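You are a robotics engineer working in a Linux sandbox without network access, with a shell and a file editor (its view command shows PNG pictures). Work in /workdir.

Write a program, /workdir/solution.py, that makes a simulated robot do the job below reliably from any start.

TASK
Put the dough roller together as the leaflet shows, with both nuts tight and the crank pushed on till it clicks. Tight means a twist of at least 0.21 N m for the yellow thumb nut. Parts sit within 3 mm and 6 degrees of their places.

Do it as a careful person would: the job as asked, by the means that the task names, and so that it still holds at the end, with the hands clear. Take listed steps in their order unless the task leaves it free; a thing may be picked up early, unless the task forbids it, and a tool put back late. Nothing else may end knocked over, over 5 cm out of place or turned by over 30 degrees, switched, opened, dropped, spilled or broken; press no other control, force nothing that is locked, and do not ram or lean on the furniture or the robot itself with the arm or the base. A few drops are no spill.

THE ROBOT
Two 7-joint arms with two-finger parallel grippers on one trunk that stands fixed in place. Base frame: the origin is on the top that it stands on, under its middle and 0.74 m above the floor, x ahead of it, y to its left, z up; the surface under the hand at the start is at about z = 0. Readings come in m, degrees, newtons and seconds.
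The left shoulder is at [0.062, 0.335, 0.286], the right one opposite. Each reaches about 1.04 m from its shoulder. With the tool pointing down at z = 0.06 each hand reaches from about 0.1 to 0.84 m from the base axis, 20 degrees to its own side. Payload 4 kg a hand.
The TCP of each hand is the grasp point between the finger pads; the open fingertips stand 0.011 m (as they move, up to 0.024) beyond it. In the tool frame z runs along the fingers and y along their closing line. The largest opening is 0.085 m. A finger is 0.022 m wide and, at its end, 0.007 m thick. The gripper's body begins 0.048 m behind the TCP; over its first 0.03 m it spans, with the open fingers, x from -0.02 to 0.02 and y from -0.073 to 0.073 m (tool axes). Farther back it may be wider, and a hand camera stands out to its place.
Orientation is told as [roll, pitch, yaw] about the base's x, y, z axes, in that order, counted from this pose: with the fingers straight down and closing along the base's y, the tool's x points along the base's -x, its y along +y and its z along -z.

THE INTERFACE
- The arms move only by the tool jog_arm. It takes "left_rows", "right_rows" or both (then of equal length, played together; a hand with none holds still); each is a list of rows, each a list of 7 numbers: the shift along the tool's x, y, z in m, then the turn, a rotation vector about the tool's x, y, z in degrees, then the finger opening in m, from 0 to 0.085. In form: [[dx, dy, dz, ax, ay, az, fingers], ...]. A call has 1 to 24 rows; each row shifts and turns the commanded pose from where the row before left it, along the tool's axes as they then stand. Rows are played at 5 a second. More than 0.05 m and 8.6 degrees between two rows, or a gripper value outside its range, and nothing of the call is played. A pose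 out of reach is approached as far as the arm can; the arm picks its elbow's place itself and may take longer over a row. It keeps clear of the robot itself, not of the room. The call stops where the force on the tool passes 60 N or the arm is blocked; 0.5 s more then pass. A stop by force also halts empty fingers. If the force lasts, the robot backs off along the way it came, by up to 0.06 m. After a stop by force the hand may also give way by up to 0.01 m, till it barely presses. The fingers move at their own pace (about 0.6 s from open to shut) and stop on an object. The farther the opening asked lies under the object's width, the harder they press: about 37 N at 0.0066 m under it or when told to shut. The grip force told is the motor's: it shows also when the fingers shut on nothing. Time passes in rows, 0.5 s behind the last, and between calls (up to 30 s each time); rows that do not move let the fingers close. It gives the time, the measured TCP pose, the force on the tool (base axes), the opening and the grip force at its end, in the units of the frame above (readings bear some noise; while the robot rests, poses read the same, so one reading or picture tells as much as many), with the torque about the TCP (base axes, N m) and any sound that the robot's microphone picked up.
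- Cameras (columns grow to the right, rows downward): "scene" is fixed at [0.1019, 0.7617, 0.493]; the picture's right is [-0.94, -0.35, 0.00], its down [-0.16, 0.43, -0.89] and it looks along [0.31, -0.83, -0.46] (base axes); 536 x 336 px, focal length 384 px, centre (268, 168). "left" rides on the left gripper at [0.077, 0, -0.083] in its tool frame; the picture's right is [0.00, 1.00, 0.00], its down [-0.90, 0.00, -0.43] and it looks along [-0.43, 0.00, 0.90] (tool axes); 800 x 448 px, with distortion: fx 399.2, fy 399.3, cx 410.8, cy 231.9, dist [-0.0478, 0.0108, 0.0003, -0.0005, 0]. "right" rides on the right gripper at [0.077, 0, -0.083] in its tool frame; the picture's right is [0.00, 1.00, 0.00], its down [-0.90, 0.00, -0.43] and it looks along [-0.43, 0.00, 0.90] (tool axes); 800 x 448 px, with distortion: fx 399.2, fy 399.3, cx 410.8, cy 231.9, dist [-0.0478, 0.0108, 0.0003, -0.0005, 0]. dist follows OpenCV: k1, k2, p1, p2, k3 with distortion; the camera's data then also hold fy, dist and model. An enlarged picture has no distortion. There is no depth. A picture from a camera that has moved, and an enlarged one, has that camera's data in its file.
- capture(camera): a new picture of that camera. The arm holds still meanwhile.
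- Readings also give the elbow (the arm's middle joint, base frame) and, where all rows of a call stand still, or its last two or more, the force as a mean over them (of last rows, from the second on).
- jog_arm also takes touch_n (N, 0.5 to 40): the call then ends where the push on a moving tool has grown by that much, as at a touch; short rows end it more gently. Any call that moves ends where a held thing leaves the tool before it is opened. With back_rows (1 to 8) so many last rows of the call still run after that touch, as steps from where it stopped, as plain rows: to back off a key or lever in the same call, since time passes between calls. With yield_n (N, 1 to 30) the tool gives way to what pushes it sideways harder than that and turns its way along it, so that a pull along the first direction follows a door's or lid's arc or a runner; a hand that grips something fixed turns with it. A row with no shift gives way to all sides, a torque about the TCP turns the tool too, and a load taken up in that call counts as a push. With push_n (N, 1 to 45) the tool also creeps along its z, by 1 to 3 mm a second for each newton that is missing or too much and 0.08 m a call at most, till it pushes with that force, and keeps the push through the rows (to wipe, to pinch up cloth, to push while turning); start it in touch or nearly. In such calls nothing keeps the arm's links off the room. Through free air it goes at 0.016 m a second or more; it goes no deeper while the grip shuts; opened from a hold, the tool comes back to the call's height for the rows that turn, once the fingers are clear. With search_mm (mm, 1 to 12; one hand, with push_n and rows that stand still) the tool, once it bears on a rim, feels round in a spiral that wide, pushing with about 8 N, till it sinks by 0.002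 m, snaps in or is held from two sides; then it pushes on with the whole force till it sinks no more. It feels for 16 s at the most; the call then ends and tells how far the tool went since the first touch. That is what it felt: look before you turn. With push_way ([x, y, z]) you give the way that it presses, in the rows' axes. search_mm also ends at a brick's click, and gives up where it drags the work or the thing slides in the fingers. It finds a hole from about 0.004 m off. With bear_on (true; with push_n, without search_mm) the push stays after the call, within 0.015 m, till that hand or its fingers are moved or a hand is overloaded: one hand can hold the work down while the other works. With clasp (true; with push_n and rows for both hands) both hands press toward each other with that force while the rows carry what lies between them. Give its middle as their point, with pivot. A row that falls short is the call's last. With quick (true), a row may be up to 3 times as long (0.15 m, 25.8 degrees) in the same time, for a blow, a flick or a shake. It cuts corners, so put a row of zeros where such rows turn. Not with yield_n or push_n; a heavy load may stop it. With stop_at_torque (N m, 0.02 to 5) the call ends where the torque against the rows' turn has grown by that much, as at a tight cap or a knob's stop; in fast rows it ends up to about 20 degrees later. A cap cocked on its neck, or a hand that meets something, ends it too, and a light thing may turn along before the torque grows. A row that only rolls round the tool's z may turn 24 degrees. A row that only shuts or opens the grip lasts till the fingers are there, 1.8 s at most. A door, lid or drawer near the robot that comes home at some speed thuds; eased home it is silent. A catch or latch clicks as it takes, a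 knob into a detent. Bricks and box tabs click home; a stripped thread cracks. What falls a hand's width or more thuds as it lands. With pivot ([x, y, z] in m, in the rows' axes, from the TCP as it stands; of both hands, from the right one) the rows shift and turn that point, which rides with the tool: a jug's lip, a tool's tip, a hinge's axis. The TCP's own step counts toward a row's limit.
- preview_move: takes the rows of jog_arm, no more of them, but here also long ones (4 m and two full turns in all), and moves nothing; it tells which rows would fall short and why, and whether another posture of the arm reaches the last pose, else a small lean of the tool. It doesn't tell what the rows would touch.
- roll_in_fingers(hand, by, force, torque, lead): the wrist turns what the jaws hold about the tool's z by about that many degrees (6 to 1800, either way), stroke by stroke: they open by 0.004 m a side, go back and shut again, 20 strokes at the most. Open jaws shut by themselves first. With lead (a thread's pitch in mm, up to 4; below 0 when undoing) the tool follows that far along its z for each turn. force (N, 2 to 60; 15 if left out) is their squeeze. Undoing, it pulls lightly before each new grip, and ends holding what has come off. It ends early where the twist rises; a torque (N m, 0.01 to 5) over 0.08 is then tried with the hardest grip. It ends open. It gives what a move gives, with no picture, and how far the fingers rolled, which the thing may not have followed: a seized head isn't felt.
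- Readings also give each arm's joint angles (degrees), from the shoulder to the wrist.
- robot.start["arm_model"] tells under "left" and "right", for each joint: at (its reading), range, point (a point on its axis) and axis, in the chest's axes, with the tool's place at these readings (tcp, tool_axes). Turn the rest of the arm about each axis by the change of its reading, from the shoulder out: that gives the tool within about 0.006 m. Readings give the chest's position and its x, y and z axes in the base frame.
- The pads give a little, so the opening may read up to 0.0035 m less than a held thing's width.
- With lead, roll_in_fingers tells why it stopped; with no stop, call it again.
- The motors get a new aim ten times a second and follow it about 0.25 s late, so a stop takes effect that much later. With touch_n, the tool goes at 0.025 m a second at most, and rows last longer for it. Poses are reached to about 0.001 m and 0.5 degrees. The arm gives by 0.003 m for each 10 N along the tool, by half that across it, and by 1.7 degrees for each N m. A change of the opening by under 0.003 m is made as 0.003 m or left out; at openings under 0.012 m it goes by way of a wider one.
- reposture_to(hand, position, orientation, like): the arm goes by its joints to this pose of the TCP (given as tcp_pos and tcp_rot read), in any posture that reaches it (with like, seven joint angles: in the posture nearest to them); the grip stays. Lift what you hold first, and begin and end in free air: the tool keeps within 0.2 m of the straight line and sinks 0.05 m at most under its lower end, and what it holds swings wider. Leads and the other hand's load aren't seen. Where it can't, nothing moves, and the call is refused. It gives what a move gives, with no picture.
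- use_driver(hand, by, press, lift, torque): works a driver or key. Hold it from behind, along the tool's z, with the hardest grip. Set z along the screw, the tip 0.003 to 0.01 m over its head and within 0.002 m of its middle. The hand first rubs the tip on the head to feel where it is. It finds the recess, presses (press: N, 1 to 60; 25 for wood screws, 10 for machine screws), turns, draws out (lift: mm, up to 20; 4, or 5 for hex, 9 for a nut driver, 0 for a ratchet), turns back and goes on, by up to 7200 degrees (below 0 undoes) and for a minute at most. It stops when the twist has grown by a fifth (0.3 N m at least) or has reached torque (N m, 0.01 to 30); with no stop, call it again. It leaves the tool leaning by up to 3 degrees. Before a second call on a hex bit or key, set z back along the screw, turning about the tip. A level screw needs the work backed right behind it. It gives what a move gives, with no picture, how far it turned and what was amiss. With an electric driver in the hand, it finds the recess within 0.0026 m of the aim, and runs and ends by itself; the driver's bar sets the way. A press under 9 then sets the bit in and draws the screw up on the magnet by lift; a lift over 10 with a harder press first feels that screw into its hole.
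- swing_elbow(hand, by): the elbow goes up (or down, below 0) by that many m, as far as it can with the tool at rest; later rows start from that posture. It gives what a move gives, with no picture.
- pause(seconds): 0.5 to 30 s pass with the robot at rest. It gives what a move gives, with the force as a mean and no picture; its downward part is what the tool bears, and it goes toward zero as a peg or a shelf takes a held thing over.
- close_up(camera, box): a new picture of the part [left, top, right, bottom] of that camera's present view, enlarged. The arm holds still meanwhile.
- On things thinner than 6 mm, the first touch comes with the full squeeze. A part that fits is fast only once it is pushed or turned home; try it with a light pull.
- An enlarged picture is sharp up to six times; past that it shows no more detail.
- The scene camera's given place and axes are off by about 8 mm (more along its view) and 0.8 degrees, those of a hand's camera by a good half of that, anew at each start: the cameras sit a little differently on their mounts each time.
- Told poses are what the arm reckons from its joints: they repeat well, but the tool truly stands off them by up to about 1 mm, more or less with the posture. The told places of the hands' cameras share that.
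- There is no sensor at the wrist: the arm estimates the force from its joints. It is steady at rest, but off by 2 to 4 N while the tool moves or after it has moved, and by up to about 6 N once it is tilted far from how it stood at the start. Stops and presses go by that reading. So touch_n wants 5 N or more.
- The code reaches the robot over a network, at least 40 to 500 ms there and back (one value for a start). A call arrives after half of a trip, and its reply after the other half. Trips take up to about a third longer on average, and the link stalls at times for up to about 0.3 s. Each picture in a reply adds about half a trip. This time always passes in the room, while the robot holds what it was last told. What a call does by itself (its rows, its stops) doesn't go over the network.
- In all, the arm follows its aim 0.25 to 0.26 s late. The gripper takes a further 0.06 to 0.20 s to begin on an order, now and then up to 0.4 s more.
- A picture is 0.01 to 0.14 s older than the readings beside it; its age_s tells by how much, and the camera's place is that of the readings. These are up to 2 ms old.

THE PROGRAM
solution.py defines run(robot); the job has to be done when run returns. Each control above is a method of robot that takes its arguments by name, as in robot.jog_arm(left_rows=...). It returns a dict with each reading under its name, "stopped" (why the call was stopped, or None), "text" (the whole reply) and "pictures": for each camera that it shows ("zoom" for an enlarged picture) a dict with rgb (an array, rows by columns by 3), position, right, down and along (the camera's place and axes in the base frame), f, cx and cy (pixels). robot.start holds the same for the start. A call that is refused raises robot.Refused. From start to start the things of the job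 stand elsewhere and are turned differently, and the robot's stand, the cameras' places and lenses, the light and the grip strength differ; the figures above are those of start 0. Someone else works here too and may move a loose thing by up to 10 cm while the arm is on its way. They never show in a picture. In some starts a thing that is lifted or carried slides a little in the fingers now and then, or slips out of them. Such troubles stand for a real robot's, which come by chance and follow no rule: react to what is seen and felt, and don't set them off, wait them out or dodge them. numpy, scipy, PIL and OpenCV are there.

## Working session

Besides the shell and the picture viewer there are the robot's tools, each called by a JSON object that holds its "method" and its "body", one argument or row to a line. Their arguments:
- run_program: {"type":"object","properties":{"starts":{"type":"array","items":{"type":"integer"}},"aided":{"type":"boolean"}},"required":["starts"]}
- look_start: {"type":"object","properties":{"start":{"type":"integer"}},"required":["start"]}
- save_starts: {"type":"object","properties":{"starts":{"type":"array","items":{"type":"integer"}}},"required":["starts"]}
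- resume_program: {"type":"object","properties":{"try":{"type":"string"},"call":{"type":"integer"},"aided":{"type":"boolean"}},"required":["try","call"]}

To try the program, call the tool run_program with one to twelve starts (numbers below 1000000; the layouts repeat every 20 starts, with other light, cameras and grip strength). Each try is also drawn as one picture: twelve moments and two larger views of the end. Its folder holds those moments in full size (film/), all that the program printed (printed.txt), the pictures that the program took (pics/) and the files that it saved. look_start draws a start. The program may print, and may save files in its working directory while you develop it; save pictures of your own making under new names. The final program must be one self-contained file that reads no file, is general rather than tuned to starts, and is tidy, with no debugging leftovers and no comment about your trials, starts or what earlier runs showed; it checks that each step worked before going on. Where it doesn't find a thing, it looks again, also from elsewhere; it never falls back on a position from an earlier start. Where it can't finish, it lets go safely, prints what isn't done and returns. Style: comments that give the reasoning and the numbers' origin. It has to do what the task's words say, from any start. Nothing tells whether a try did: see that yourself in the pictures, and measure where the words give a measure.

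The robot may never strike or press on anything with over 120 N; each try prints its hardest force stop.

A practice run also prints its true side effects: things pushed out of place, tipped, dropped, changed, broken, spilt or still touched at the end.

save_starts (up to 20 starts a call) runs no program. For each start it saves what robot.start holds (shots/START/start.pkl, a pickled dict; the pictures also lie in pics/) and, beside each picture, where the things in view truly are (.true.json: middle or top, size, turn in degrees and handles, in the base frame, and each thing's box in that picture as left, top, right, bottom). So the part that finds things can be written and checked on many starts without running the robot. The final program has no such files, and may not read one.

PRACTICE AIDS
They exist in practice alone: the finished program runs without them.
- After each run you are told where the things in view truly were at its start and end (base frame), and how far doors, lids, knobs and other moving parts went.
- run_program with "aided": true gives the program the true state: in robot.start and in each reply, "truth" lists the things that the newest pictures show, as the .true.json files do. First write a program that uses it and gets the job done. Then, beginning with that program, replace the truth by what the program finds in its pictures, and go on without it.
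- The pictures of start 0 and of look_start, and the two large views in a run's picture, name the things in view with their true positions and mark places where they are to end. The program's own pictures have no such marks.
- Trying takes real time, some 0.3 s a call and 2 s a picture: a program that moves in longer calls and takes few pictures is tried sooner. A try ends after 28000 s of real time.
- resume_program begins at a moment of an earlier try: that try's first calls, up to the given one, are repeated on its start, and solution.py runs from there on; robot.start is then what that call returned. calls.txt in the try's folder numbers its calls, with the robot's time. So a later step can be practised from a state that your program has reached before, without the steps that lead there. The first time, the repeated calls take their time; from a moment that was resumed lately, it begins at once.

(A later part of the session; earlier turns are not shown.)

```bash
cd /workdir && wc -l src/*.py && cat src/a_geom.py src/b_parts.py
```

```text
   183 src/a_geom.py
   237 src/b_parts.py
   281 src/c_view.py
   210 src/d_arm.py
   213 src/e_find.py
   142 src/f_cell.py
   184 src/g_survey.py
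   123 src/h_plan.py
   382 src/i_hand.py
    53 src/j_job.py
  2008 total
import collections
import functools
import itertools

import cv2
import numpy as np
from scipy.optimize import least_squares
from scipy.spatial import ConvexHull
from scipy.spatial.distance import cdist
from scipy.spatial.transform import Rotation

MM = 0.001


# ---------------------------------------------------------------- poses
# A pose is a 4 x 4 matrix from a thing's own axes to the base frame, in metres.

def shift(x=0.0, y=0.0, z=0.0):
    pose = np.eye(4)
    pose[:3, 3] = x, y, z
    return pose


def turn(x=0.0, y=0.0, z=0.0):
    """Turn by a rotation vector given in degrees."""
    pose = np.eye(4)
    pose[:3, :3] = cv2.Rodrigues(np.radians([x, y, z]).astype(float))[0]
    return pose


def inv(pose):
    back = np.eye(4)
    back[:3, :3] = pose[:3, :3].T
    back[:3, 3] = -pose[:3, :3].T @ pose[:3, 3]
    return back


def apply(pose, points):
    return np.asarray(points) @ pose[:3, :3].T + pose[:3, 3]


def rotvec(pose):
    """Rotation vector of a pose, in degrees."""
    return Rotation.from_matrix(pose[:3, :3]).as_rotvec(degrees=True)


def nudged(pose, step):
    """The pose shifted by step[:3] (m) and turned about its own origin by step[3:] (rad), in its parent's axes."""
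    out = pose.copy()
    out[:3, :3] = cv2.Rodrigues(np.asarray(step[3:], float))[0] @ pose[:3, :3]
    out[:3, 3] += step[:3]
    return out


def raised(pose, by):
    return shift(z=by) @ pose


def tilt_of(pose, axis=2):
    """Angle (degrees) between one of the pose's axes and the vertical, either way up."""
    return np.degrees(np.arccos(min(abs(pose[2, axis]), 1.0)))


def heading(pose):
    """Direction of the pose's x axis on the table, in degrees."""
    return np.degrees(np.arctan2(pose[1, 0], pose[0, 0]))


def levelled(pose):
    """The pose stood squarely on the table."""
    return shift(*pose[:2, 3]) @ turn(z=heading(pose))


def cube(middle, half):
    return middle + half * np.array(list(itertools.product((-1, 1), repeat=3)))


def angle_between(a, b):
    return np.degrees(np.arctan2(np.linalg.norm(np.cross(a, b)), np.dot(a, b)))


def wrap(degrees, period=360.0):
    return (degrees + period / 2) % period - period / 2


# ---------------------------------------------------------------- shapes

class Solid:
    """A convex piece: the hull of some corners, grown by a rounding radius."""

    def __init__(self, corners_mm, rounding_mm=0.0, shade=''):
        self.corners = np.asarray(corners_mm, float) * MM
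        self.rounding = rounding_mm * MM
        self.shade = shade
        normals = np.unique(np.round(ConvexHull(self.corners).equations[:, :3], 6) + 0.0, axis=0)
        if rounding_mm:
            bevels = np.array([a + b for a, b in itertools.combinations(normals, 2) if abs(a @ b) < 0.5])
            normals = np.vstack([normals, bevels / np.linalg.norm(bevels, axis=1)[:, None]])
        self.planes = np.column_stack([normals, -(self.corners @ normals.T).max(0) - self.rounding])


def box(xs, ys, zs, rounding=0.0, shade=''):
    spans = [(min(span) + rounding, max(span) - rounding) for span in (xs, ys, zs)]
    return Solid(list(itertools.product(*spans)), rounding, shade)


def slab(outline_xz, ys, rounding=0.0, shade=''):
    """A convex outline in the x-z plane, drawn out along y."""
    return Solid([(x, y, z) for x, z in outline_xz for y in ys], rounding, shade)


def circle(axis, centre, radius, sides=24):
    angles = np.arange(sides) * 2 * np.pi / sides
    points = np.tile(np.asarray(centre, float), (sides, 1))
    points[:, (axis + 1) % 3] += radius * np.cos(angles)
    points[:, (axis + 2) % 3] += radius * np.sin(angles)
    return points


def lathe(axis, centre, profile, shade=''):
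    """A convex round piece; profile lists (place along the axis, radius)."""
    # The 24 flats lie on average 0.6 % inside their corners.
    rings = [circle(axis, np.add(centre, np.eye(3)[axis] * at), radius * 1.006) for at, radius in profile]
    return Solid(np.vstack(rings), 0.0, shade)


class Shape:
    """A rigid thing: convex pieces, and the rims of holes and end faces as (axis, side it opens to, centre, radius)."""

    def __init__(self, solids, holes=()):
        self.solids = solids
        self.holes = [(np.eye(3)[axis] * side, np.array(centre) * MM, circle(axis, centre, radius) * MM)
                      for axis, side, centre, radius in holes]
        self.planes = np.vstack([solid.planes for solid in solids])
        self.first_plane = np.cumsum([0] + [len(solid.planes) for solid in solids[:-1]])
        self.shades = np.array([solid.shade for solid in solids])
        self.corners = np.vstack([solid.corners for solid in solids])
        lows = np.array([solid.corners.min(0) - solid.rounding for solid in solids])
        highs = np.array([solid.corners.max(0) + solid.rounding for solid in solids])
        self.box_middles, self.box_halves = (lows + highs) / 2, (highs - lows) / 2
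        self.middle, self.half = (lows.min(0) + highs.max(0)) / 2, (highs.max(0) - lows.min(0)) / 2
        self.radius = np.linalg.norm(self.half)

    def ray_depths(self, pose, rays):
        """For rays from the origin of the frame that pose leads to: how far along each meets each piece."""
        back = inv(pose)
        slope = (rays @ back[:3, :3].T) @ self.planes[:, :3].T
        height = self.planes[:, :3] @ back[:3, 3] + self.planes[:, 3]
        at = -height / np.where(np.abs(slope) < 1e-12, 1e-12, slope)
        enter = np.maximum.reduceat(np.where(slope < 0, at, -np.inf), self.first_plane, axis=1)
        leave = np.minimum.reduceat(np.where(slope >= 0, at, np.inf), self.first_plane, axis=1)
        return np.where((enter < leave) & (leave > 0), enter, np.inf)

    def distance(self, pose, points):
        """Each point's distance from the boxes around the pieces; below zero inside."""
        beyond = np.abs(apply(inv(pose), points)[:, None] - self.box_middles) - self.box_halves
        return (np.linalg.norm(np.maximum(beyond, 0), axis=2) + np.minimum(beyond.max(2), 0)).min(1)


# The robot's moving parts are rows of balls, (x, y, z, radius) each: their distances are quick to find.

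def beads(start, end, radius):
    count = int(np.linalg.norm(np.subtract(end, start)) / radius) + 2
    return np.column_stack([np.linspace(start, end, count), np.full(count, radius)])


def placed(pose, balls):
    return np.column_stack([apply(pose, balls[:, :3]), balls[:, 3]])


def gap_to_bodies(balls, bodies):
    """Least distance from the balls to the (shape, pose) pairs; 0.1 m stands for anything more."""
    least = 0.1
    for shape, pose in bodies:
        near = balls[np.linalg.norm(balls[:, :3] - apply(pose, shape.middle), axis=1) - balls[:, 3]
                     < shape.radius + max(least, 0)]
        if len(near):
            least = min(least, (shape.distance(pose, near[:, :3]) - near[:, 3]).min())
    return least


def gap_to_balls(balls, others):
    return (cdist(balls[:, :3], others[:, :3]) - balls[:, 3:] - others[:, 3]).min()


# ---------------------------------------------------------------- the kit
# Sizes are in mm, measured on enlarged pictures of the parts. The frame's origin is under the middle of its foot;
# its x points away from the feed table's brackets and its -y to the crank's side.

SLOT_X, SLOT_Y = 20.0, 75.4
FOOT_TOP, SILL, POST_TOP, STUD_TOP = 14.0, 50.0, 150.0, 168.5
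STUDS = [(SLOT_X - 21.6, SLOT_Y), (SLOT_X + 21.6, -SLOT_Y)]
PEG_X, PEG_Y, BRACKET_TOP, PEG_TOP = -60.4, 40.2, 89.5, 95.5
WHITE_HEIGHT, RED_HEIGHT, BLUE_HEIGHT = 26.6, 42.8, 29.1
PLATE_THICK, HANDLE_TOP, COLLAR_FACE, SHAFT_END = 7.0, 29.0, -104.5, -119.4
CRANK_ARM, HUB_LENGTH = 49.7, 25.0


def frame_shape():
    solids = [box((-80, 80), (-92, 92), (1, FOOT_TOP), 1.5, 'green')]
    for side, stud in zip((1, -1), STUDS):
        post, bracket = (side * (SLOT_Y - 7), side * (SLOT_Y + 7)), (side * (PEG_Y - 6), side * (PEG_Y + 6))
        solids += [box((SLOT_X - 29.7, SLOT_X + 29.7), post, (10, SILL), 1.2, 'green'),
                   box((SLOT_X - 29.7, SLOT_X - 13.6), post, (SILL - 2, POST_TOP), 1.2, 'green'),
                   box((SLOT_X + 13.6, SLOT_X + 29.7), post, (SILL - 2, POST_TOP), 1.2, 'green'),
                   lathe(2, (*stud, 0), [(POST_TOP, 4), (STUD_TOP - 2.6, 4), (STUD_TOP, 2.85)], 'steel'),
                   box((-70.3, -52.4), bracket, (10, BRACKET_TOP), 1.2, 'green'),
                   box((-70.3, -22.2), bracket, (BRACKET_TOP - 12, BRACKET_TOP), 1.2, 'green'),
                   lathe(2, (PEG_X, side * PEG_Y, 0), [(BRACKET_TOP, 4), (PEG_TOP - 2.1, 4), (PEG_TOP, 2.4)], 'steel')]
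    return Shape(solids)


def block_shape(height, notch_below, notch_above, shade):
    """A core that slides between two posts, with a flange on either face and notches for the shafts."""
    solids = []
    for half, ys in ((18, (7.8, 11.7)), (18, (-11.7, -7.8)), (13, (-7.8, 7.8))):
        corners = [(half, 2), (half, height - 2), (half - 2, height), (half - 2, 0)]
        corners += [(8.4, height), (3.5, height - 6.5)] if notch_above else [(0, height)]
        corners += [(8.4, 0), (3.5, 6.5)] if notch_below else [(0, 0)]
        solids += [slab([(side * x, z) for x, z in corners], ys, 0, shade) for side in (1, -1)]
        solids.append(box((-3.5, 3.5), ys, (6.5 * notch_below, height - 6.5 * notch_above), 0, shade))
    return Shape(solids)


def roller_shape(shade, long_stub):
    def turned(profile, shade='steel'):
        return lathe(1, (0, 0, 0), profile, shade)

    solids = [turned([(-62.2, 18), (-60.2, 20), (60.2, 20), (62.2, 18)], shade), turned([(62.2, 6), (89, 6)]),
              turned([(-62.2, 6), (-100 if long_stub else -89, 6)])]
    if long_stub:
        solids += [turned([(-100, 9), (COLLAR_FACE, 9)]), turned([(COLLAR_FACE, 6), (SHAFT_END + 2.8, 6), (SHAFT_END, 4)])]
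    # A steel end face mirrors the table, so its rim shows more clearly than its outline.
    return Shape(solids, [(1, side, (0, side * 62.2, 0), 18) for side in (1, -1)])


FRAME = frame_shape()
# The plate's rim mirrors the table, so only its top face shows an outline.
PLATE_SHAPE = Shape([box((-31, 31), (-87.5, 87.5), (PLATE_THICK - 0.3, PLATE_THICK), 0, 'steel'),
                     box((-6.8, 6.8), (-27.5, 27.5), (PLATE_THICK - 1.5, HANDLE_TOP), 1.5, 'dark')],
                    [(2, 1, (x - SLOT_X, y, PLATE_THICK), 5.1) for x, y in STUDS])
NUT_SHAPE = Shape([lathe(2, (0, 0, 0), [(7, 14.5), (18, 14.5)], 'yellow'), lathe(2, (0, 0, 0), [(0, 9), (7, 9)], 'yellow')],
                  [(2, 1, (0, 0, 18), 4.4), (2, -1, (0, 0, 0), 4.4)])
FEED_SHAPE = Shape([box((-34, 34), (-62, 62), (0, 6), 0, 'white')]
                   + [box((-34, 28), (side * 56, side * 62), (5, 26), 0.5, 'white') for side in (1, -1)],
                   [(2, face, (-18.1, side * PEG_Y, 3 + 3 * face), 4.85) for side in (1, -1) for face in (1, -1)])
# The crank's origin is in the mouth of its hub, which opens toward +y; its arm points along -z.
CRANK_SHAPE = Shape([lathe(1, (0, 0, 0), [(0, 12), (-HUB_LENGTH, 12)], 'steel'),
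                     box((-6.5, 6.5), (-HUB_LENGTH, -19.5), (-55.6, 0), 0.5, 'steel'),
                     lathe(1, (0, 0, -CRANK_ARM), [(-25, 8.9), (-31, 11.6), (-65, 11.6), (-71, 8.9)], 'dark')],
                    [(1, 1, (0, 0, 0), 8.2)])
# The stand on which the rollers wait, 40 mm either side of its middle.
REST_AXIS = 33.5
ROLLER_REST = Shape([box((-70, 70), (side * 66, side * 85), (0, 22), 0, 'wood') for side in (1, -1)]
                    + [box((side * 56, side * 70), (-85, 85), (0, 12), 0, 'wood') for side in (1, -1)]
                    + [box((x - 14, x + 14), (y - 5, y + 5), (0, 36), 0, 'wood') for x in (40, -40) for y in (75, -75)])
# The leaflet's stand is a wedge; its origin is the middle of the sheet's lower edge, and its z runs up the sheet.
LEAFLET_LEAN = 36
LEAFLET = Shape([slab([(0, 0), (0, 326), (156, 112)], (-210, 210))])


def fingertip(opening):
    """How far the fingertips stand beyond the TCP: the fingers swing on links of 57.5 mm, 37 mm out when open."""
    return np.sqrt(0.0575 ** 2 - (opening / 2 - 0.0057) ** 2) - 0.0331


# A way to hold a part: the tool's pose in the part's axes, and the part's width between the pads.
Grip = collections.namedtuple('Grip', 'pose width')


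def pinches(point, closing, width, beyond, angles=(0,), approach=(0, 0, -1)):
    """Grips across a point, with the fingertips that far beyond it, swung by these angles about the closing line."""
    grips = []
    for angle, flip in itertools.product(angles, (0, 180)):
        pose = shift(*np.multiply(point, MM))
        pose[:3, :3] = np.column_stack([np.cross(closing, approach), closing, approach])
        grips.append(Grip(pose @ turn(y=angle) @ turn(z=flip) @ shift(z=beyond * MM - fingertip(width * MM)), width * MM))
    return grips


def lying(shape, *turns):
    """Poses of the shape on the table, turned by each of these rotation vectors."""
    poses = [turn(*vector) for vector in turns]
    return [raised(pose, -apply(pose, shape.corners)[:, 2].min()) for pose in poses]


class Kind:
    """One sort of part.

    rests: the ways it can lie on the table, from the handiest on; twins: turns that leave it looking the same;
    round_about: the axis about which any turn does so; grips: those it can be mounted with; spare_grips: those that
    serve to turn it over or move it."""

    def __init__(self, name, shape, rests, twins, grips, spare_grips=(), round_about=None):
        self.name, self.shape, self.rests, self.round_about = name, shape, rests, round_about
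        self.twins = [np.eye(4)] + list(twins)
        self.grips, self.spare_grips = list(grips), list(spare_grips)
        # The shade that most of it has.
        self.shade = shape.shades[np.prod(shape.box_halves, axis=1).argmax()]
        cells = [np.linspace(-half, half, int(half.max() / 0.01) + 2) + middle
                 for middle, half in zip(shape.box_middles, shape.box_halves)]
        spots = np.vstack([list(itertools.product(*cell.T)) for cell in cells])
        spots = spots[np.unique(np.round(spots / 0.012), axis=0, return_index=True)[1]]
        self.balls = np.column_stack([spots, np.zeros(len(spots))])

    def offset(self, pose, other):
        """How far (m) and by how much (degrees) two poses differ, leaving out turns that change nothing."""
        distance = np.linalg.norm(apply(pose, self.shape.middle) - apply(other, self.shape.middle))
        if self.round_about is None:
            return distance, min(np.linalg.norm(rotvec(inv(pose @ twin) @ other)) for twin in self.twins)
        axis = self.round_about
        return distance, min(angle_between((pose @ twin)[:3, axis], other[:3, axis]) for twin in self.twins)

    def same(self, pose, other, metres, degrees):
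        distance, angle = self.offset(pose, other)
        return distance < metres and angle < degrees

    def rank(self, pose):
        """Which of its rests the pose is nearest to."""
        return int(np.argmin([min(np.linalg.norm(((pose @ twin)[2] - rest[2]) * [1, 1, 1, 10]) for twin in self.twins)
                              for rest in self.rests]))

    def headings(self, rest):
        """The turns about the vertical worth trying for a part that lies so; long parts need finer steps."""
        upright = tilt_of(rest) < 1
        if upright and self.round_about == 2:
            return [0]
        return range(0, 180 if upright and len(self.twins) > 1 else 360, 15 if self.shape.radius < 0.06 else 8)


class Part:
    """One part and where it is; doubtful while it is not sure which way up it lies."""

    def __init__(self, kind, pose, doubtful=False):
        self.kind, self.pose, self.doubtful = kind, pose, doubtful

    @property
    def body(self):
        return self.kind.shape, self.pose

    @property
    def middle(self):
        return apply(self.pose, self.kind.shape.middle)


X, Y, Z = np.eye(3)
LEANS = (0, 10, -10, 20, -20, 30, -30)
ALL_ROUND = range(0, 360, 15)


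def block_kind(shade, height, notch_below, notch_above):
    shape = block_shape(height, notch_below, notch_above, shade)
    rests = lying(shape, (0, 0, 0), (0, 90, 0), (90, 0, 0)) + ([] if notch_below == notch_above else lying(shape, (0, 180, 0)))
    # Held by its flanges near the top, a block gets deepest into its slot before the hand meets the frame.
    grips = pinches((0, 0, height - 8), Y, 23.4, 7, LEANS)
    middle = (0, 0, height / 2)
    spare = pinches(middle, Y, 23.4, 2, ALL_ROUND) + pinches(middle, X, 36, 1, ALL_ROUND)
    return Kind(f'{shade} block', shape, rests, [turn(z=180)], grips, spare)


def roller_kind(name, shade, long_stub):
    shape = roller_shape(shade, long_stub)
    return Kind(name, shape, [shift(z=REST_AXIS * MM), *lying(shape, (0, 0, 0))], [] if long_stub else [turn(z=180)],
                pinches((0, 0, 0), X, 40, 10, LEANS), round_about=1)


WHITE = block_kind('white', WHITE_HEIGHT, False, True)
RED = block_kind('red', RED_HEIGHT, True, True)
BLUE = block_kind('blue', BLUE_HEIGHT, True, False)
STEEL = roller_kind('steel roller', 'steel', True)
WOOD = roller_kind('wooden roller', 'wood', False)
PLATE = Kind('top plate', PLATE_SHAPE, [np.eye(4)], [turn(z=180)], pinches((0, 0, 19), X, 13, 8, LEANS),
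             pinches((0, 0, 19), X, 13, 6, (40, -40, 50, -50)))
AROUND = [(np.cos(angle), np.sin(angle), 0) for angle in np.radians(range(0, 180, 30))]
NUT = Kind('thumb nut', NUT_SHAPE, lying(NUT_SHAPE, (0, 0, 0), (0, 90, 0), (0, 180, 0)),
           [turn(z=angle) for angle in range(30, 360, 30)],
           [grip for closing in AROUND for grip in pinches((0, 0, 12.5), closing, 29.5, 7)],
           [grip for closing in AROUND for grip in pinches((0, 0, 12.5), closing, 29.5, 2, ALL_ROUND)], round_about=2)
FEED = Kind('feed table', FEED_SHAPE, [np.eye(4)], [],
            [grip for side in (1, -1) for grip in pinches((-6, side * 59, 17), Y, 6, 8, LEANS)])
# The crank is held by its hub, beside its arm, so that the push goes straight along the shaft.
CRANK = Kind('crank', CRANK_SHAPE, lying(CRANK_SHAPE, (0, -90, 0), (0, 90, 0)), [],
             [grip for up in (1, -1) for grip in pinches((0, -3.5, 0), Z * up, 24, 5, (-15, -20, -25), (-up, 0, 0))],
             [grip for up in (1, -1) for grip in pinches((0, -48, -CRANK_ARM), Z, 23.2, 7, LEANS, (-up, 0, 0))])


def at(x, y, z):
    return shift(x * MM, y * MM, z * MM)


# One of the leaflet's steps, in the frame's axes. goals: the poses that count as seated. waypoints: where, in mm from
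# the seat, the part is lined up by eye; the last one lies just outside what guides it home. slide: how many mm it may
# be left to slide down its guides, where the hand cannot follow it all the way.
Step = collections.namedtuple('Step', 'kind goals waypoints slide')
WHITE_TOP = SILL + WHITE_HEIGHT
RED_TOP = WHITE_TOP + RED_HEIGHT
# A shaft of 6 mm radius lies in a notch 6.5 mm deep.
LOWER_AXIS, UPPER_AXIS = WHITE_TOP - 0.5, RED_TOP - 0.5


def from_above(kind, x, y, z, heights, slide=0):
    return Step(kind, [at(x, y, z) @ twin for twin in kind.twins], [(0, 0, height - z) for height in heights], slide)


def block_steps(kind, z):
    return [from_above(kind, SLOT_X, side * SLOT_Y, z, (STUD_TOP + 12, POST_TOP + 4), 36) for side in (1, -1)]


STEPS = [*block_steps(WHITE, SILL),
         from_above(STEEL, SLOT_X, 0, LOWER_AXIS, (STUD_TOP + 35, LOWER_AXIS + 24), 6),
         *block_steps(RED, WHITE_TOP),
         from_above(WOOD, SLOT_X, 0, UPPER_AXIS, (STUD_TOP + 35, UPPER_AXIS + 24), 6),
         *block_steps(BLUE, RED_TOP),
         from_above(PLATE, SLOT_X, 0, POST_TOP, (STUD_TOP + 25, STUD_TOP + 4)),
         *[from_above(NUT, *stud, POST_TOP + PLATE_THICK, (STUD_TOP + 25, STUD_TOP + 5)) for stud in STUDS],
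         # The feed table's far edge ends under the top plate, so it comes in from the near side.
         Step(FEED, [at(PEG_X + 18.1, 0, BRACKET_TOP)], [(-25, 0, 95), (-20, 0, 16), (0, 0, PEG_TOP + 4 - BRACKET_TOP)], 0),
         # The crank goes on with its arm about level, as it lay on the table.
         Step(CRANK, [at(SLOT_X, COLLAR_FACE, LOWER_AXIS) @ turn(y=angle) for angle in (-90, -75, 75, 90)],
              [(0, -45, 60), (0, -35, 0), (0, SHAFT_END - COLLAR_FACE - 5, 0)], 0)]
```

```bash
cd /workdir && cat src/i_hand.py
```

```text
# ---------------------------------------------------------------- taking and placing

class Moved(Trouble):
    """The part is no longer where it was seen."""


def grip_slack(tool, pose, mm, degrees):
    """Slack for fit: the pads hold a part flat between them, so it can only slide and swivel in their plane."""
    shifts, turns = tool[:3, :3] * [mm * MM, 0.4 * MM, mm * MM], tool[:3, :3] * np.radians([0.5, degrees, 0.5])
    return np.block([[shifts, np.cross(turns.T, pose[:3, 3] - tool[:3, 3]).T], [np.zeros((3, 3)), turns]])


class Handling:
    """One part's way from the table to its seat, for the parts that are simply lowered into it."""

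    def __init__(self, survey, step, plan):
        self.survey, self.cell, self.step, self.plan = survey, survey.cell, step, plan
        self.arm, self.part, self.grip = plan.take.arm, plan.take.part, plan.take.grip
        self.kind = self.part.kind
        # The frame as this arm and its camera reckon it.
        self.frame = self.cell.frame
        # The poses by which the hand gets back to free air, the nearest last.
        self.way_out = []
        # Whether the part has been brought to the frame, and whether the hand has felt it go home there.
        self.brought = self.felt_home = False
        self.reseatings = 0

    def carry_out(self):
        """Tells whether the part is mounted; if not, it has been laid ready for another grip."""
        self.pick()
        if self.plan.goal is None:
            self.set_down(self.plan.table_pose)
            return False
        self.approach()
        self.seat()
        self.withdraw()
        if not self.verify():
            raise Trouble(f'the {self.kind.name} is not in its seat')
        return True

    def recover(self):
        """After a trouble: free the hand and bring it clear. Tells whether the part is mounted after all."""
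        arm = self.arm
        if arm.load and arm.opening < 0.0015:
            self.survey.upset.add(self.kind)
            arm.load = None
        if not arm.load and arm.order < arm.opening - 0.002:
            arm.set_opening(arm.opening + 2 * RELEASE)
        self.withdraw()
        if arm.load:
            self.set_down(self.part.pose)
        if not self.brought:
            return False
        self.survey.check_frame()
        return self.part not in self.cell.loose and self.verify()

    # ---- on the table

    def enter(self, tool, newtons=10, step=0.005):
        """Go on among things, by feel, and remember the way back. Tells whether nothing was touched."""
        self.way_out.append(self.arm.pose)
        return self.arm.feel(tool, newtons, step)

    def withdraw(self):
        while self.way_out:
            self.arm.line(self.way_out.pop(), 0.012)

    def pick(self):
        cell, arm, part, grip = self.cell, self.arm, self.part, self.grip
        planned = part.pose
        cell.take_turn(arm)
        arm.set_opening(grip.width + 2 * self.plan.take.clearance)
        cell.travel(arm, raised(planned @ grip.pose, HOVER))
        self.survey.notice([arm.look()], part)
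        if part not in cell.loose or not self.kind.same(part.pose, planned, 0.005, 6):
            raise Moved(f'the {self.kind.name} lies otherwise than it seemed')
        tool = part.pose @ grip.pose
        self.way_out = [raised(tool, HOVER + 0.01)]
        arm.line(raised(tool, 0.045))
        if not arm.feel(tool, 10, 0.005):
            part.doubtful = True
            raise Trouble(f'the fingers met something beside the {self.kind.name}')
        self.survey.notice([arm.look()], part)
        if part not in cell.loose or not self.kind.same(part.pose, tool @ inv(grip.pose), 0.004, 6):
            raise Moved(f'the {self.kind.name} is no longer between the fingers')
        cell.loose.remove(part)
        self.close()
        self.withdraw()
        self.see_load(arm.look(apply(arm.pose @ arm.held, self.kind.shape.corners)))
        self.check_grip()

    def close(self):
        self.arm.set_opening(0)
        self.check_grip()
        self.arm.load, self.arm.held = self.part, inv(self.grip.pose)

    def holding(self):
        # The pads give by up to 3.5 mm.
        return -0.0045 < self.arm.opening - self.grip.width < 0.002

    def check_grip(self):
        if not self.holding():
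            raise Trouble(f'the {self.kind.name} is not between the fingers as meant')

    def let_go(self):
        self.arm.set_opening(self.grip.width + 2 * RELEASE)
        self.arm.load = None

    def see_load(self, view):
        """Measure how the part sits in the fingers. It may have slid down, so the fit is begun lower as well."""
        arm, tool = self.arm, self.arm.pose
        view.screens = self.cell.bodies()
        starts = [raised(tool @ arm.held, -slid) for slid in (0, 0.005, 0.01)]
        fits = [fit([view], self.kind.shape, start, grip_slack(tool, start, 2.5, 3), 4) for start in starts]
        best = max(fits, key=lambda found: found[1])
        arm.held = inv(tool) @ (best if best[1] > fits[0][1] + 0.05 else fits[0])[0]

    def set_down(self, pose):
        arm, part = self.arm, self.part
        self.cell.travel(arm, raised(pose @ inv(arm.held), HOVER))
        self.see_load(arm.look(apply(arm.pose @ arm.held, self.kind.shape.corners)))
        tool = pose @ inv(arm.held)
        self.way_out = [raised(tool, HOVER)]
        arm.line(raised(tool, 0.03))
        arm.feel(raised(tool, -0.002), 7, 0.003)
        part.pose, part.doubtful = pose, self.kind.rank(pose) != self.kind.rank(part.pose) or not self.holding()
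        self.let_go()
        self.cell.loose.append(part)
        self.withdraw()
        self.survey.notice([arm.look()], part)

    # ---- at the frame

    def see_both(self):
        """The part and the frame in one picture, so that the camera's and the arm's errors are the same for both."""
        arm = self.arm
        corners = apply(arm.pose @ arm.held, self.kind.shape.corners)
        view = arm.look(np.vstack([corners + [x, y, z] for x in (-0.02, 0.02) for y in (-0.02, 0.02) for z in (0, -0.03)]))
        self.check_grip()
        self.see_load(view)
        if not self.see_frame(view):
            self.see_frame(arm.look())

    def see_frame(self, view):
        """Tells whether the picture holds enough of the frame's outline to go by."""
        view.screens = [part.body for part in self.cell.mounted] + [(self.kind.shape, self.arm.pose @ self.arm.held)]
        if len(outline(view, FRAME, self.frame)[0]) < 25:
            return False
        frame, quality = fit([view], FRAME, self.frame, spread(2, 0.7, 0.1, 0.3), 4)
        if quality < 0.3:
            raise Trouble('the frame is not where it was')
        self.frame = frame
        return True

    def tool_for(self, offset_mm):
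        return self.frame @ at(*offset_mm) @ self.plan.goal @ inv(self.arm.held)

    def off_seat(self):
        """How far (mm, frame's axes) the held part is from its seat."""
        return ((inv(self.frame) @ self.arm.pose @ self.arm.held)[:3, 3] - self.plan.goal[:3, 3]) / MM

    def approach(self):
        first, *others = self.step.waypoints
        self.cell.travel(self.arm, self.tool_for(first))
        self.brought = True
        self.see_both()
        self.arm.line(self.tool_for(first), 0.01)
        for waypoint in others:
            if not self.enter(self.tool_for(waypoint)):
                raise Trouble(f'the {self.kind.name} did not get to its seat')
            self.see_both()
            self.arm.home_in(self.tool_for(waypoint))

    def insert(self, offset_mm, way, short_mm):
        """Bring the part along that way (frame's axes) to this offset, or so much short of its seat at least.

        The clearances are about as small as the arm's errors, so it may catch on a rim and need feeling in."""
        def arrived():
            self.check_grip()
            return -self.off_seat() @ way < short_mm

        self.way_out.append(self.arm.pose)
        for _ in range(3):
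            self.arm.feel(self.tool_for(offset_mm), 9)
            if arrived():
                return
            self.arm.work_in(self.frame[:3, :3] @ way, 10)
            if arrived():
                return
        raise Trouble(f'the {self.kind.name} stuck on its way in')

    def seat(self):
        slide = self.plan.slide / MM
        self.insert((0, 0, slide or -2), -Z, slide + 2.5)
        self.let_go()
        self.felt_home = True

    # ---- checking

    def likely_poses(self):
        """Where the part may be, in the frame's axes: in its seat, or stuck above it."""
        return [at(0, 0, z) @ self.plan.goal for z in np.arange(0, self.step.waypoints[-1][2], 7)]

    def inspect(self):
        """The part's pose in the frame's axes, as pictures from the side show it, or None."""
        cell, kind, goal = self.cell, self.kind, self.plan.goal
        middle = apply(cell.frame @ goal, kind.shape.middle)
        facing = heading(cell.frame) - 90 * (np.sign(goal[1, 3]) or self.arm.side)
        poses = [vantage(middle, 0.22 + kind.shape.radius, facing + swing, elevation)
                 for elevation in (40, 55) for swing in (30, -30, 0, 60, -60)]
        window = cube(middle, kind.shape.radius + 0.025)
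        views = itertools.chain(*(self.survey.look_from(arm, poses, window) for arm in (self.arm, cell.other(self.arm))))
        for view in itertools.islice(views, 3):
            view.screens = [part.body for part in cell.mounted] + [(kind.shape, cell.frame @ goal)]
            frame, quality = fit([view], FRAME, cell.frame, spread(3, 0.7, 0.1, 0.7), 8)
            if quality > 0.4:
                cell.move_frame(frame)
                evidences = [Evidence(view, kind.shade, cell.bodies())]
                found = [judged(evidences, kind, frame @ pose, 5, spread(2, 3, 2, 2)) for pose in self.likely_poses()]
                best = max(found, key=lambda sighting: sighting.score + sighting.sharpness)
                if best.score + best.sharpness > 0.85:
                    return inv(frame) @ best.pose
        return None

    def in_place(self, pose):
        return self.kind.same(pose, self.plan.goal, 0.003, 6)

    def verify(self):
        """Tells whether the part is mounted; one that is seen short of its seat is taken again and seated."""
        while (pose := self.inspect()) is not None and not self.in_place(pose):
            self.reseatings += 1
            if self.reseatings > 3:
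                raise Hopeless(f'the {self.kind.name} does not go home')
            self.reseat(pose)
        if pose is None and not self.felt_home:
            self.survey.upset.add(self.kind)
            return False
        self.part.pose = self.cell.frame @ self.plan.goal
        self.cell.mounted.append(self.part)
        return True

    def reseat(self, pose):
        cell, arm = self.cell, self.arm
        self.frame, self.felt_home = cell.frame, False
        tool = cell.frame @ pose @ self.grip.pose
        cell.take_turn(arm)
        arm.set_opening(self.grip.width + 2 * RELEASE)
        cell.travel(arm, self.frame @ at(*self.step.waypoints[0]) @ self.plan.goal @ self.grip.pose)
        if not (self.enter(tool @ shift(z=-0.03)) and self.enter(tool)):
            raise Trouble(f'the fingers do not get at the {self.kind.name}')
        self.close()
        self.seat()
        self.withdraw()


class Screwing(Handling):
    """A thumb nut: M8, so 1.25 mm a turn. The thread takes it 7.5 mm above the plate."""

    PITCH, THREAD = 1.25, 7.5

    def roll(self, degrees, torque):
        """Tells whether the twist rose to the torque."""
        arm = self.arm
        reply = self.cell.act('roll_in_fingers', hand=arm.name, by=degrees, lead=self.PITCH, torque=torque)
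        arm.order = arm.opening
        self.way_out = [raised(arm.pose, 0.05)]
        return 'twist' in (reply['stopped'] or '')

    def seat(self):
        self.insert((0, 0, 0), -Z, self.THREAD + 2)
        self.arm.load = None
        # It runs down with some 0.05 N m, in six turns.
        if not any(self.roll(720, 0.15) for _ in range(4)):
            raise Trouble('the nut does not come down on the plate')
        # Above some 0.4 N m the pads slip on the knob, which does no harm; a second try proves what it holds.
        self.roll(40, 0.35)
        if not any(self.roll(20, torque) for torque in (0.27, 0.23)):
            raise Trouble('the nut does not hold the twist asked for')
        self.felt_home = True

    def in_place(self, pose):
        return self.felt_home and super().in_place(pose)


class Cranking(Handling):
    """The crank is slid on by its hub, let go, and pushed home with the fingertips while the other hand holds the
    frame down: in the grip it would slip, and the frame slides at less than the click may take."""

    def clicked(self):
        return any('snap' in sound or 'click' in sound for sound in self.cell.sounds)

    def hub_tool(self, along_mm, lift=0.0):
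        """The tool's pose at the hub's grip, moved along the shaft and drawn back along the fingers."""
        return self.frame @ at(0, along_mm, 0) @ self.plan.goal @ self.grip.pose @ shift(z=-lift)

    def seat(self):
        self.cell.sounds.clear()
        self.insert((0, 1, 0), Y, 5)
        self.let_go()
        self.way_out = [self.hub_tool(0, 0.035)]
        self.withdraw()
        self.fasten()
        if (pose := self.inspect()) is not None:
            self.draw_back(pose)

    def reseat(self, pose):
        if self.felt_home:
            self.draw_back(pose)
        else:
            self.frame = self.cell.frame
            self.cell.take_turn(self.arm)
            self.cell.travel(self.arm, self.hub_tool(-45, 0.035))
            self.fasten()

    def fasten(self):
        helper = self.cell.other(self.arm)
        try:
            self.hold_down(helper)
            self.push_home()
        finally:
            helper.line(raised(helper.pose, 0.04), 0.012)
        self.felt_home = True

    def hold_down(self, helper):
        """Press on the top plate's handle with shut fingers, leaning away from the crank."""
        cell = self.cell
        others = np.vstack([np.vstack(self.arm.balls(joints)) for along in (0, -45) for lift in (0, 0.035)
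                            if (joints := self.arm.solve(self.hub_tool(along, lift))) is not None])
        rated = []
        for lean, yaw in itertools.product((0, 15, 30), range(0, 360, 45)):
            tool = (self.frame @ at(SLOT_X, 12, POST_TOP + HANDLE_TOP) @ turn(x=-lean) @ turn(z=yaw) @ TOOL_DOWN
                    @ shift(z=-fingertip(0)))
            if helper.solve(tool) is not None and (joints := helper.solve(raised(tool, 0.04))) is not None:
                gap = cell.gap(helper, joints, cell.bodies(), others, 0.0)
                rated.append((min(gap, 0.02) - lean / 10000, tool))
        merit, tool = max(rated, key=lambda found: found[0], default=(0, None))
        if merit > 0.005:
            helper.set_opening(0)
            cell.travel(helper, raised(tool, 0.04))
            helper.feel(raised(tool, -0.006), 7)
            helper.hold_still(4, push_n=25, push_way=(-Z @ helper.pose[:3, :3]).tolist(), bear_on=True)

    def push_home(self):
        arm = self.arm
        # The fingers' flank is 8 mm ahead of the hub's mouth when they grip it.
        touching = -HUB_LENGTH - 8
        arm.line(self.hub_tool(touching - 10, 0.035))
        arm.set_opening(0)
        if not self.enter(self.hub_tool(touching - 10)):
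            raise Trouble('the fingers do not get behind the crank')
        self.enter(self.hub_tool(touching + 6), 8, 0.002)
        start = arm.pose
        for newtons in (14, 21, 28, 36, 45):
            # Without this limit a frame that slides would be pushed along the table.
            if self.clicked() or np.linalg.norm(arm.pose[:3, 3] - start[:3, 3]) > 0.02:
                break
            arm.hold_still(5, push_n=newtons, push_way=(self.frame[:3, 1] @ arm.pose[:3, :3]).tolist())
        self.withdraw()
        if not self.clicked():
            raise Trouble('the crank did not click')

    def draw_back(self, pose):
        """The push has moved the roller to the end of its play. Drawing it back also shows that the crank is fast."""
        arm = self.arm
        self.frame, along = self.cell.frame, (pose[1, 3] - self.plan.goal[1, 3]) / MM
        self.cell.take_turn(arm)
        arm.set_opening(self.grip.width + 2 * RELEASE)
        self.cell.travel(arm, self.hub_tool(along, 0.035))
        if self.enter(self.hub_tool(along)):
            arm.set_opening(0)
            arm.feel(shift(*self.frame[:3, 1] * -along * MM) @ arm.pose, 6, 0.001)
            self.let_go()
        self.withdraw()

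    def likely_poses(self):
        """Once let go, it swings down by its own weight."""
        return [at(SLOT_X, COLLAR_FACE + along, LOWER_AXIS) @ turn(y=angle) for along in (0, -7) for angle in range(-90, 91, 10)]

    def in_place(self, pose):
        return self.felt_home and np.linalg.norm(pose[:3, 3] - self.plan.goal[:3, 3]) < 0.003
```

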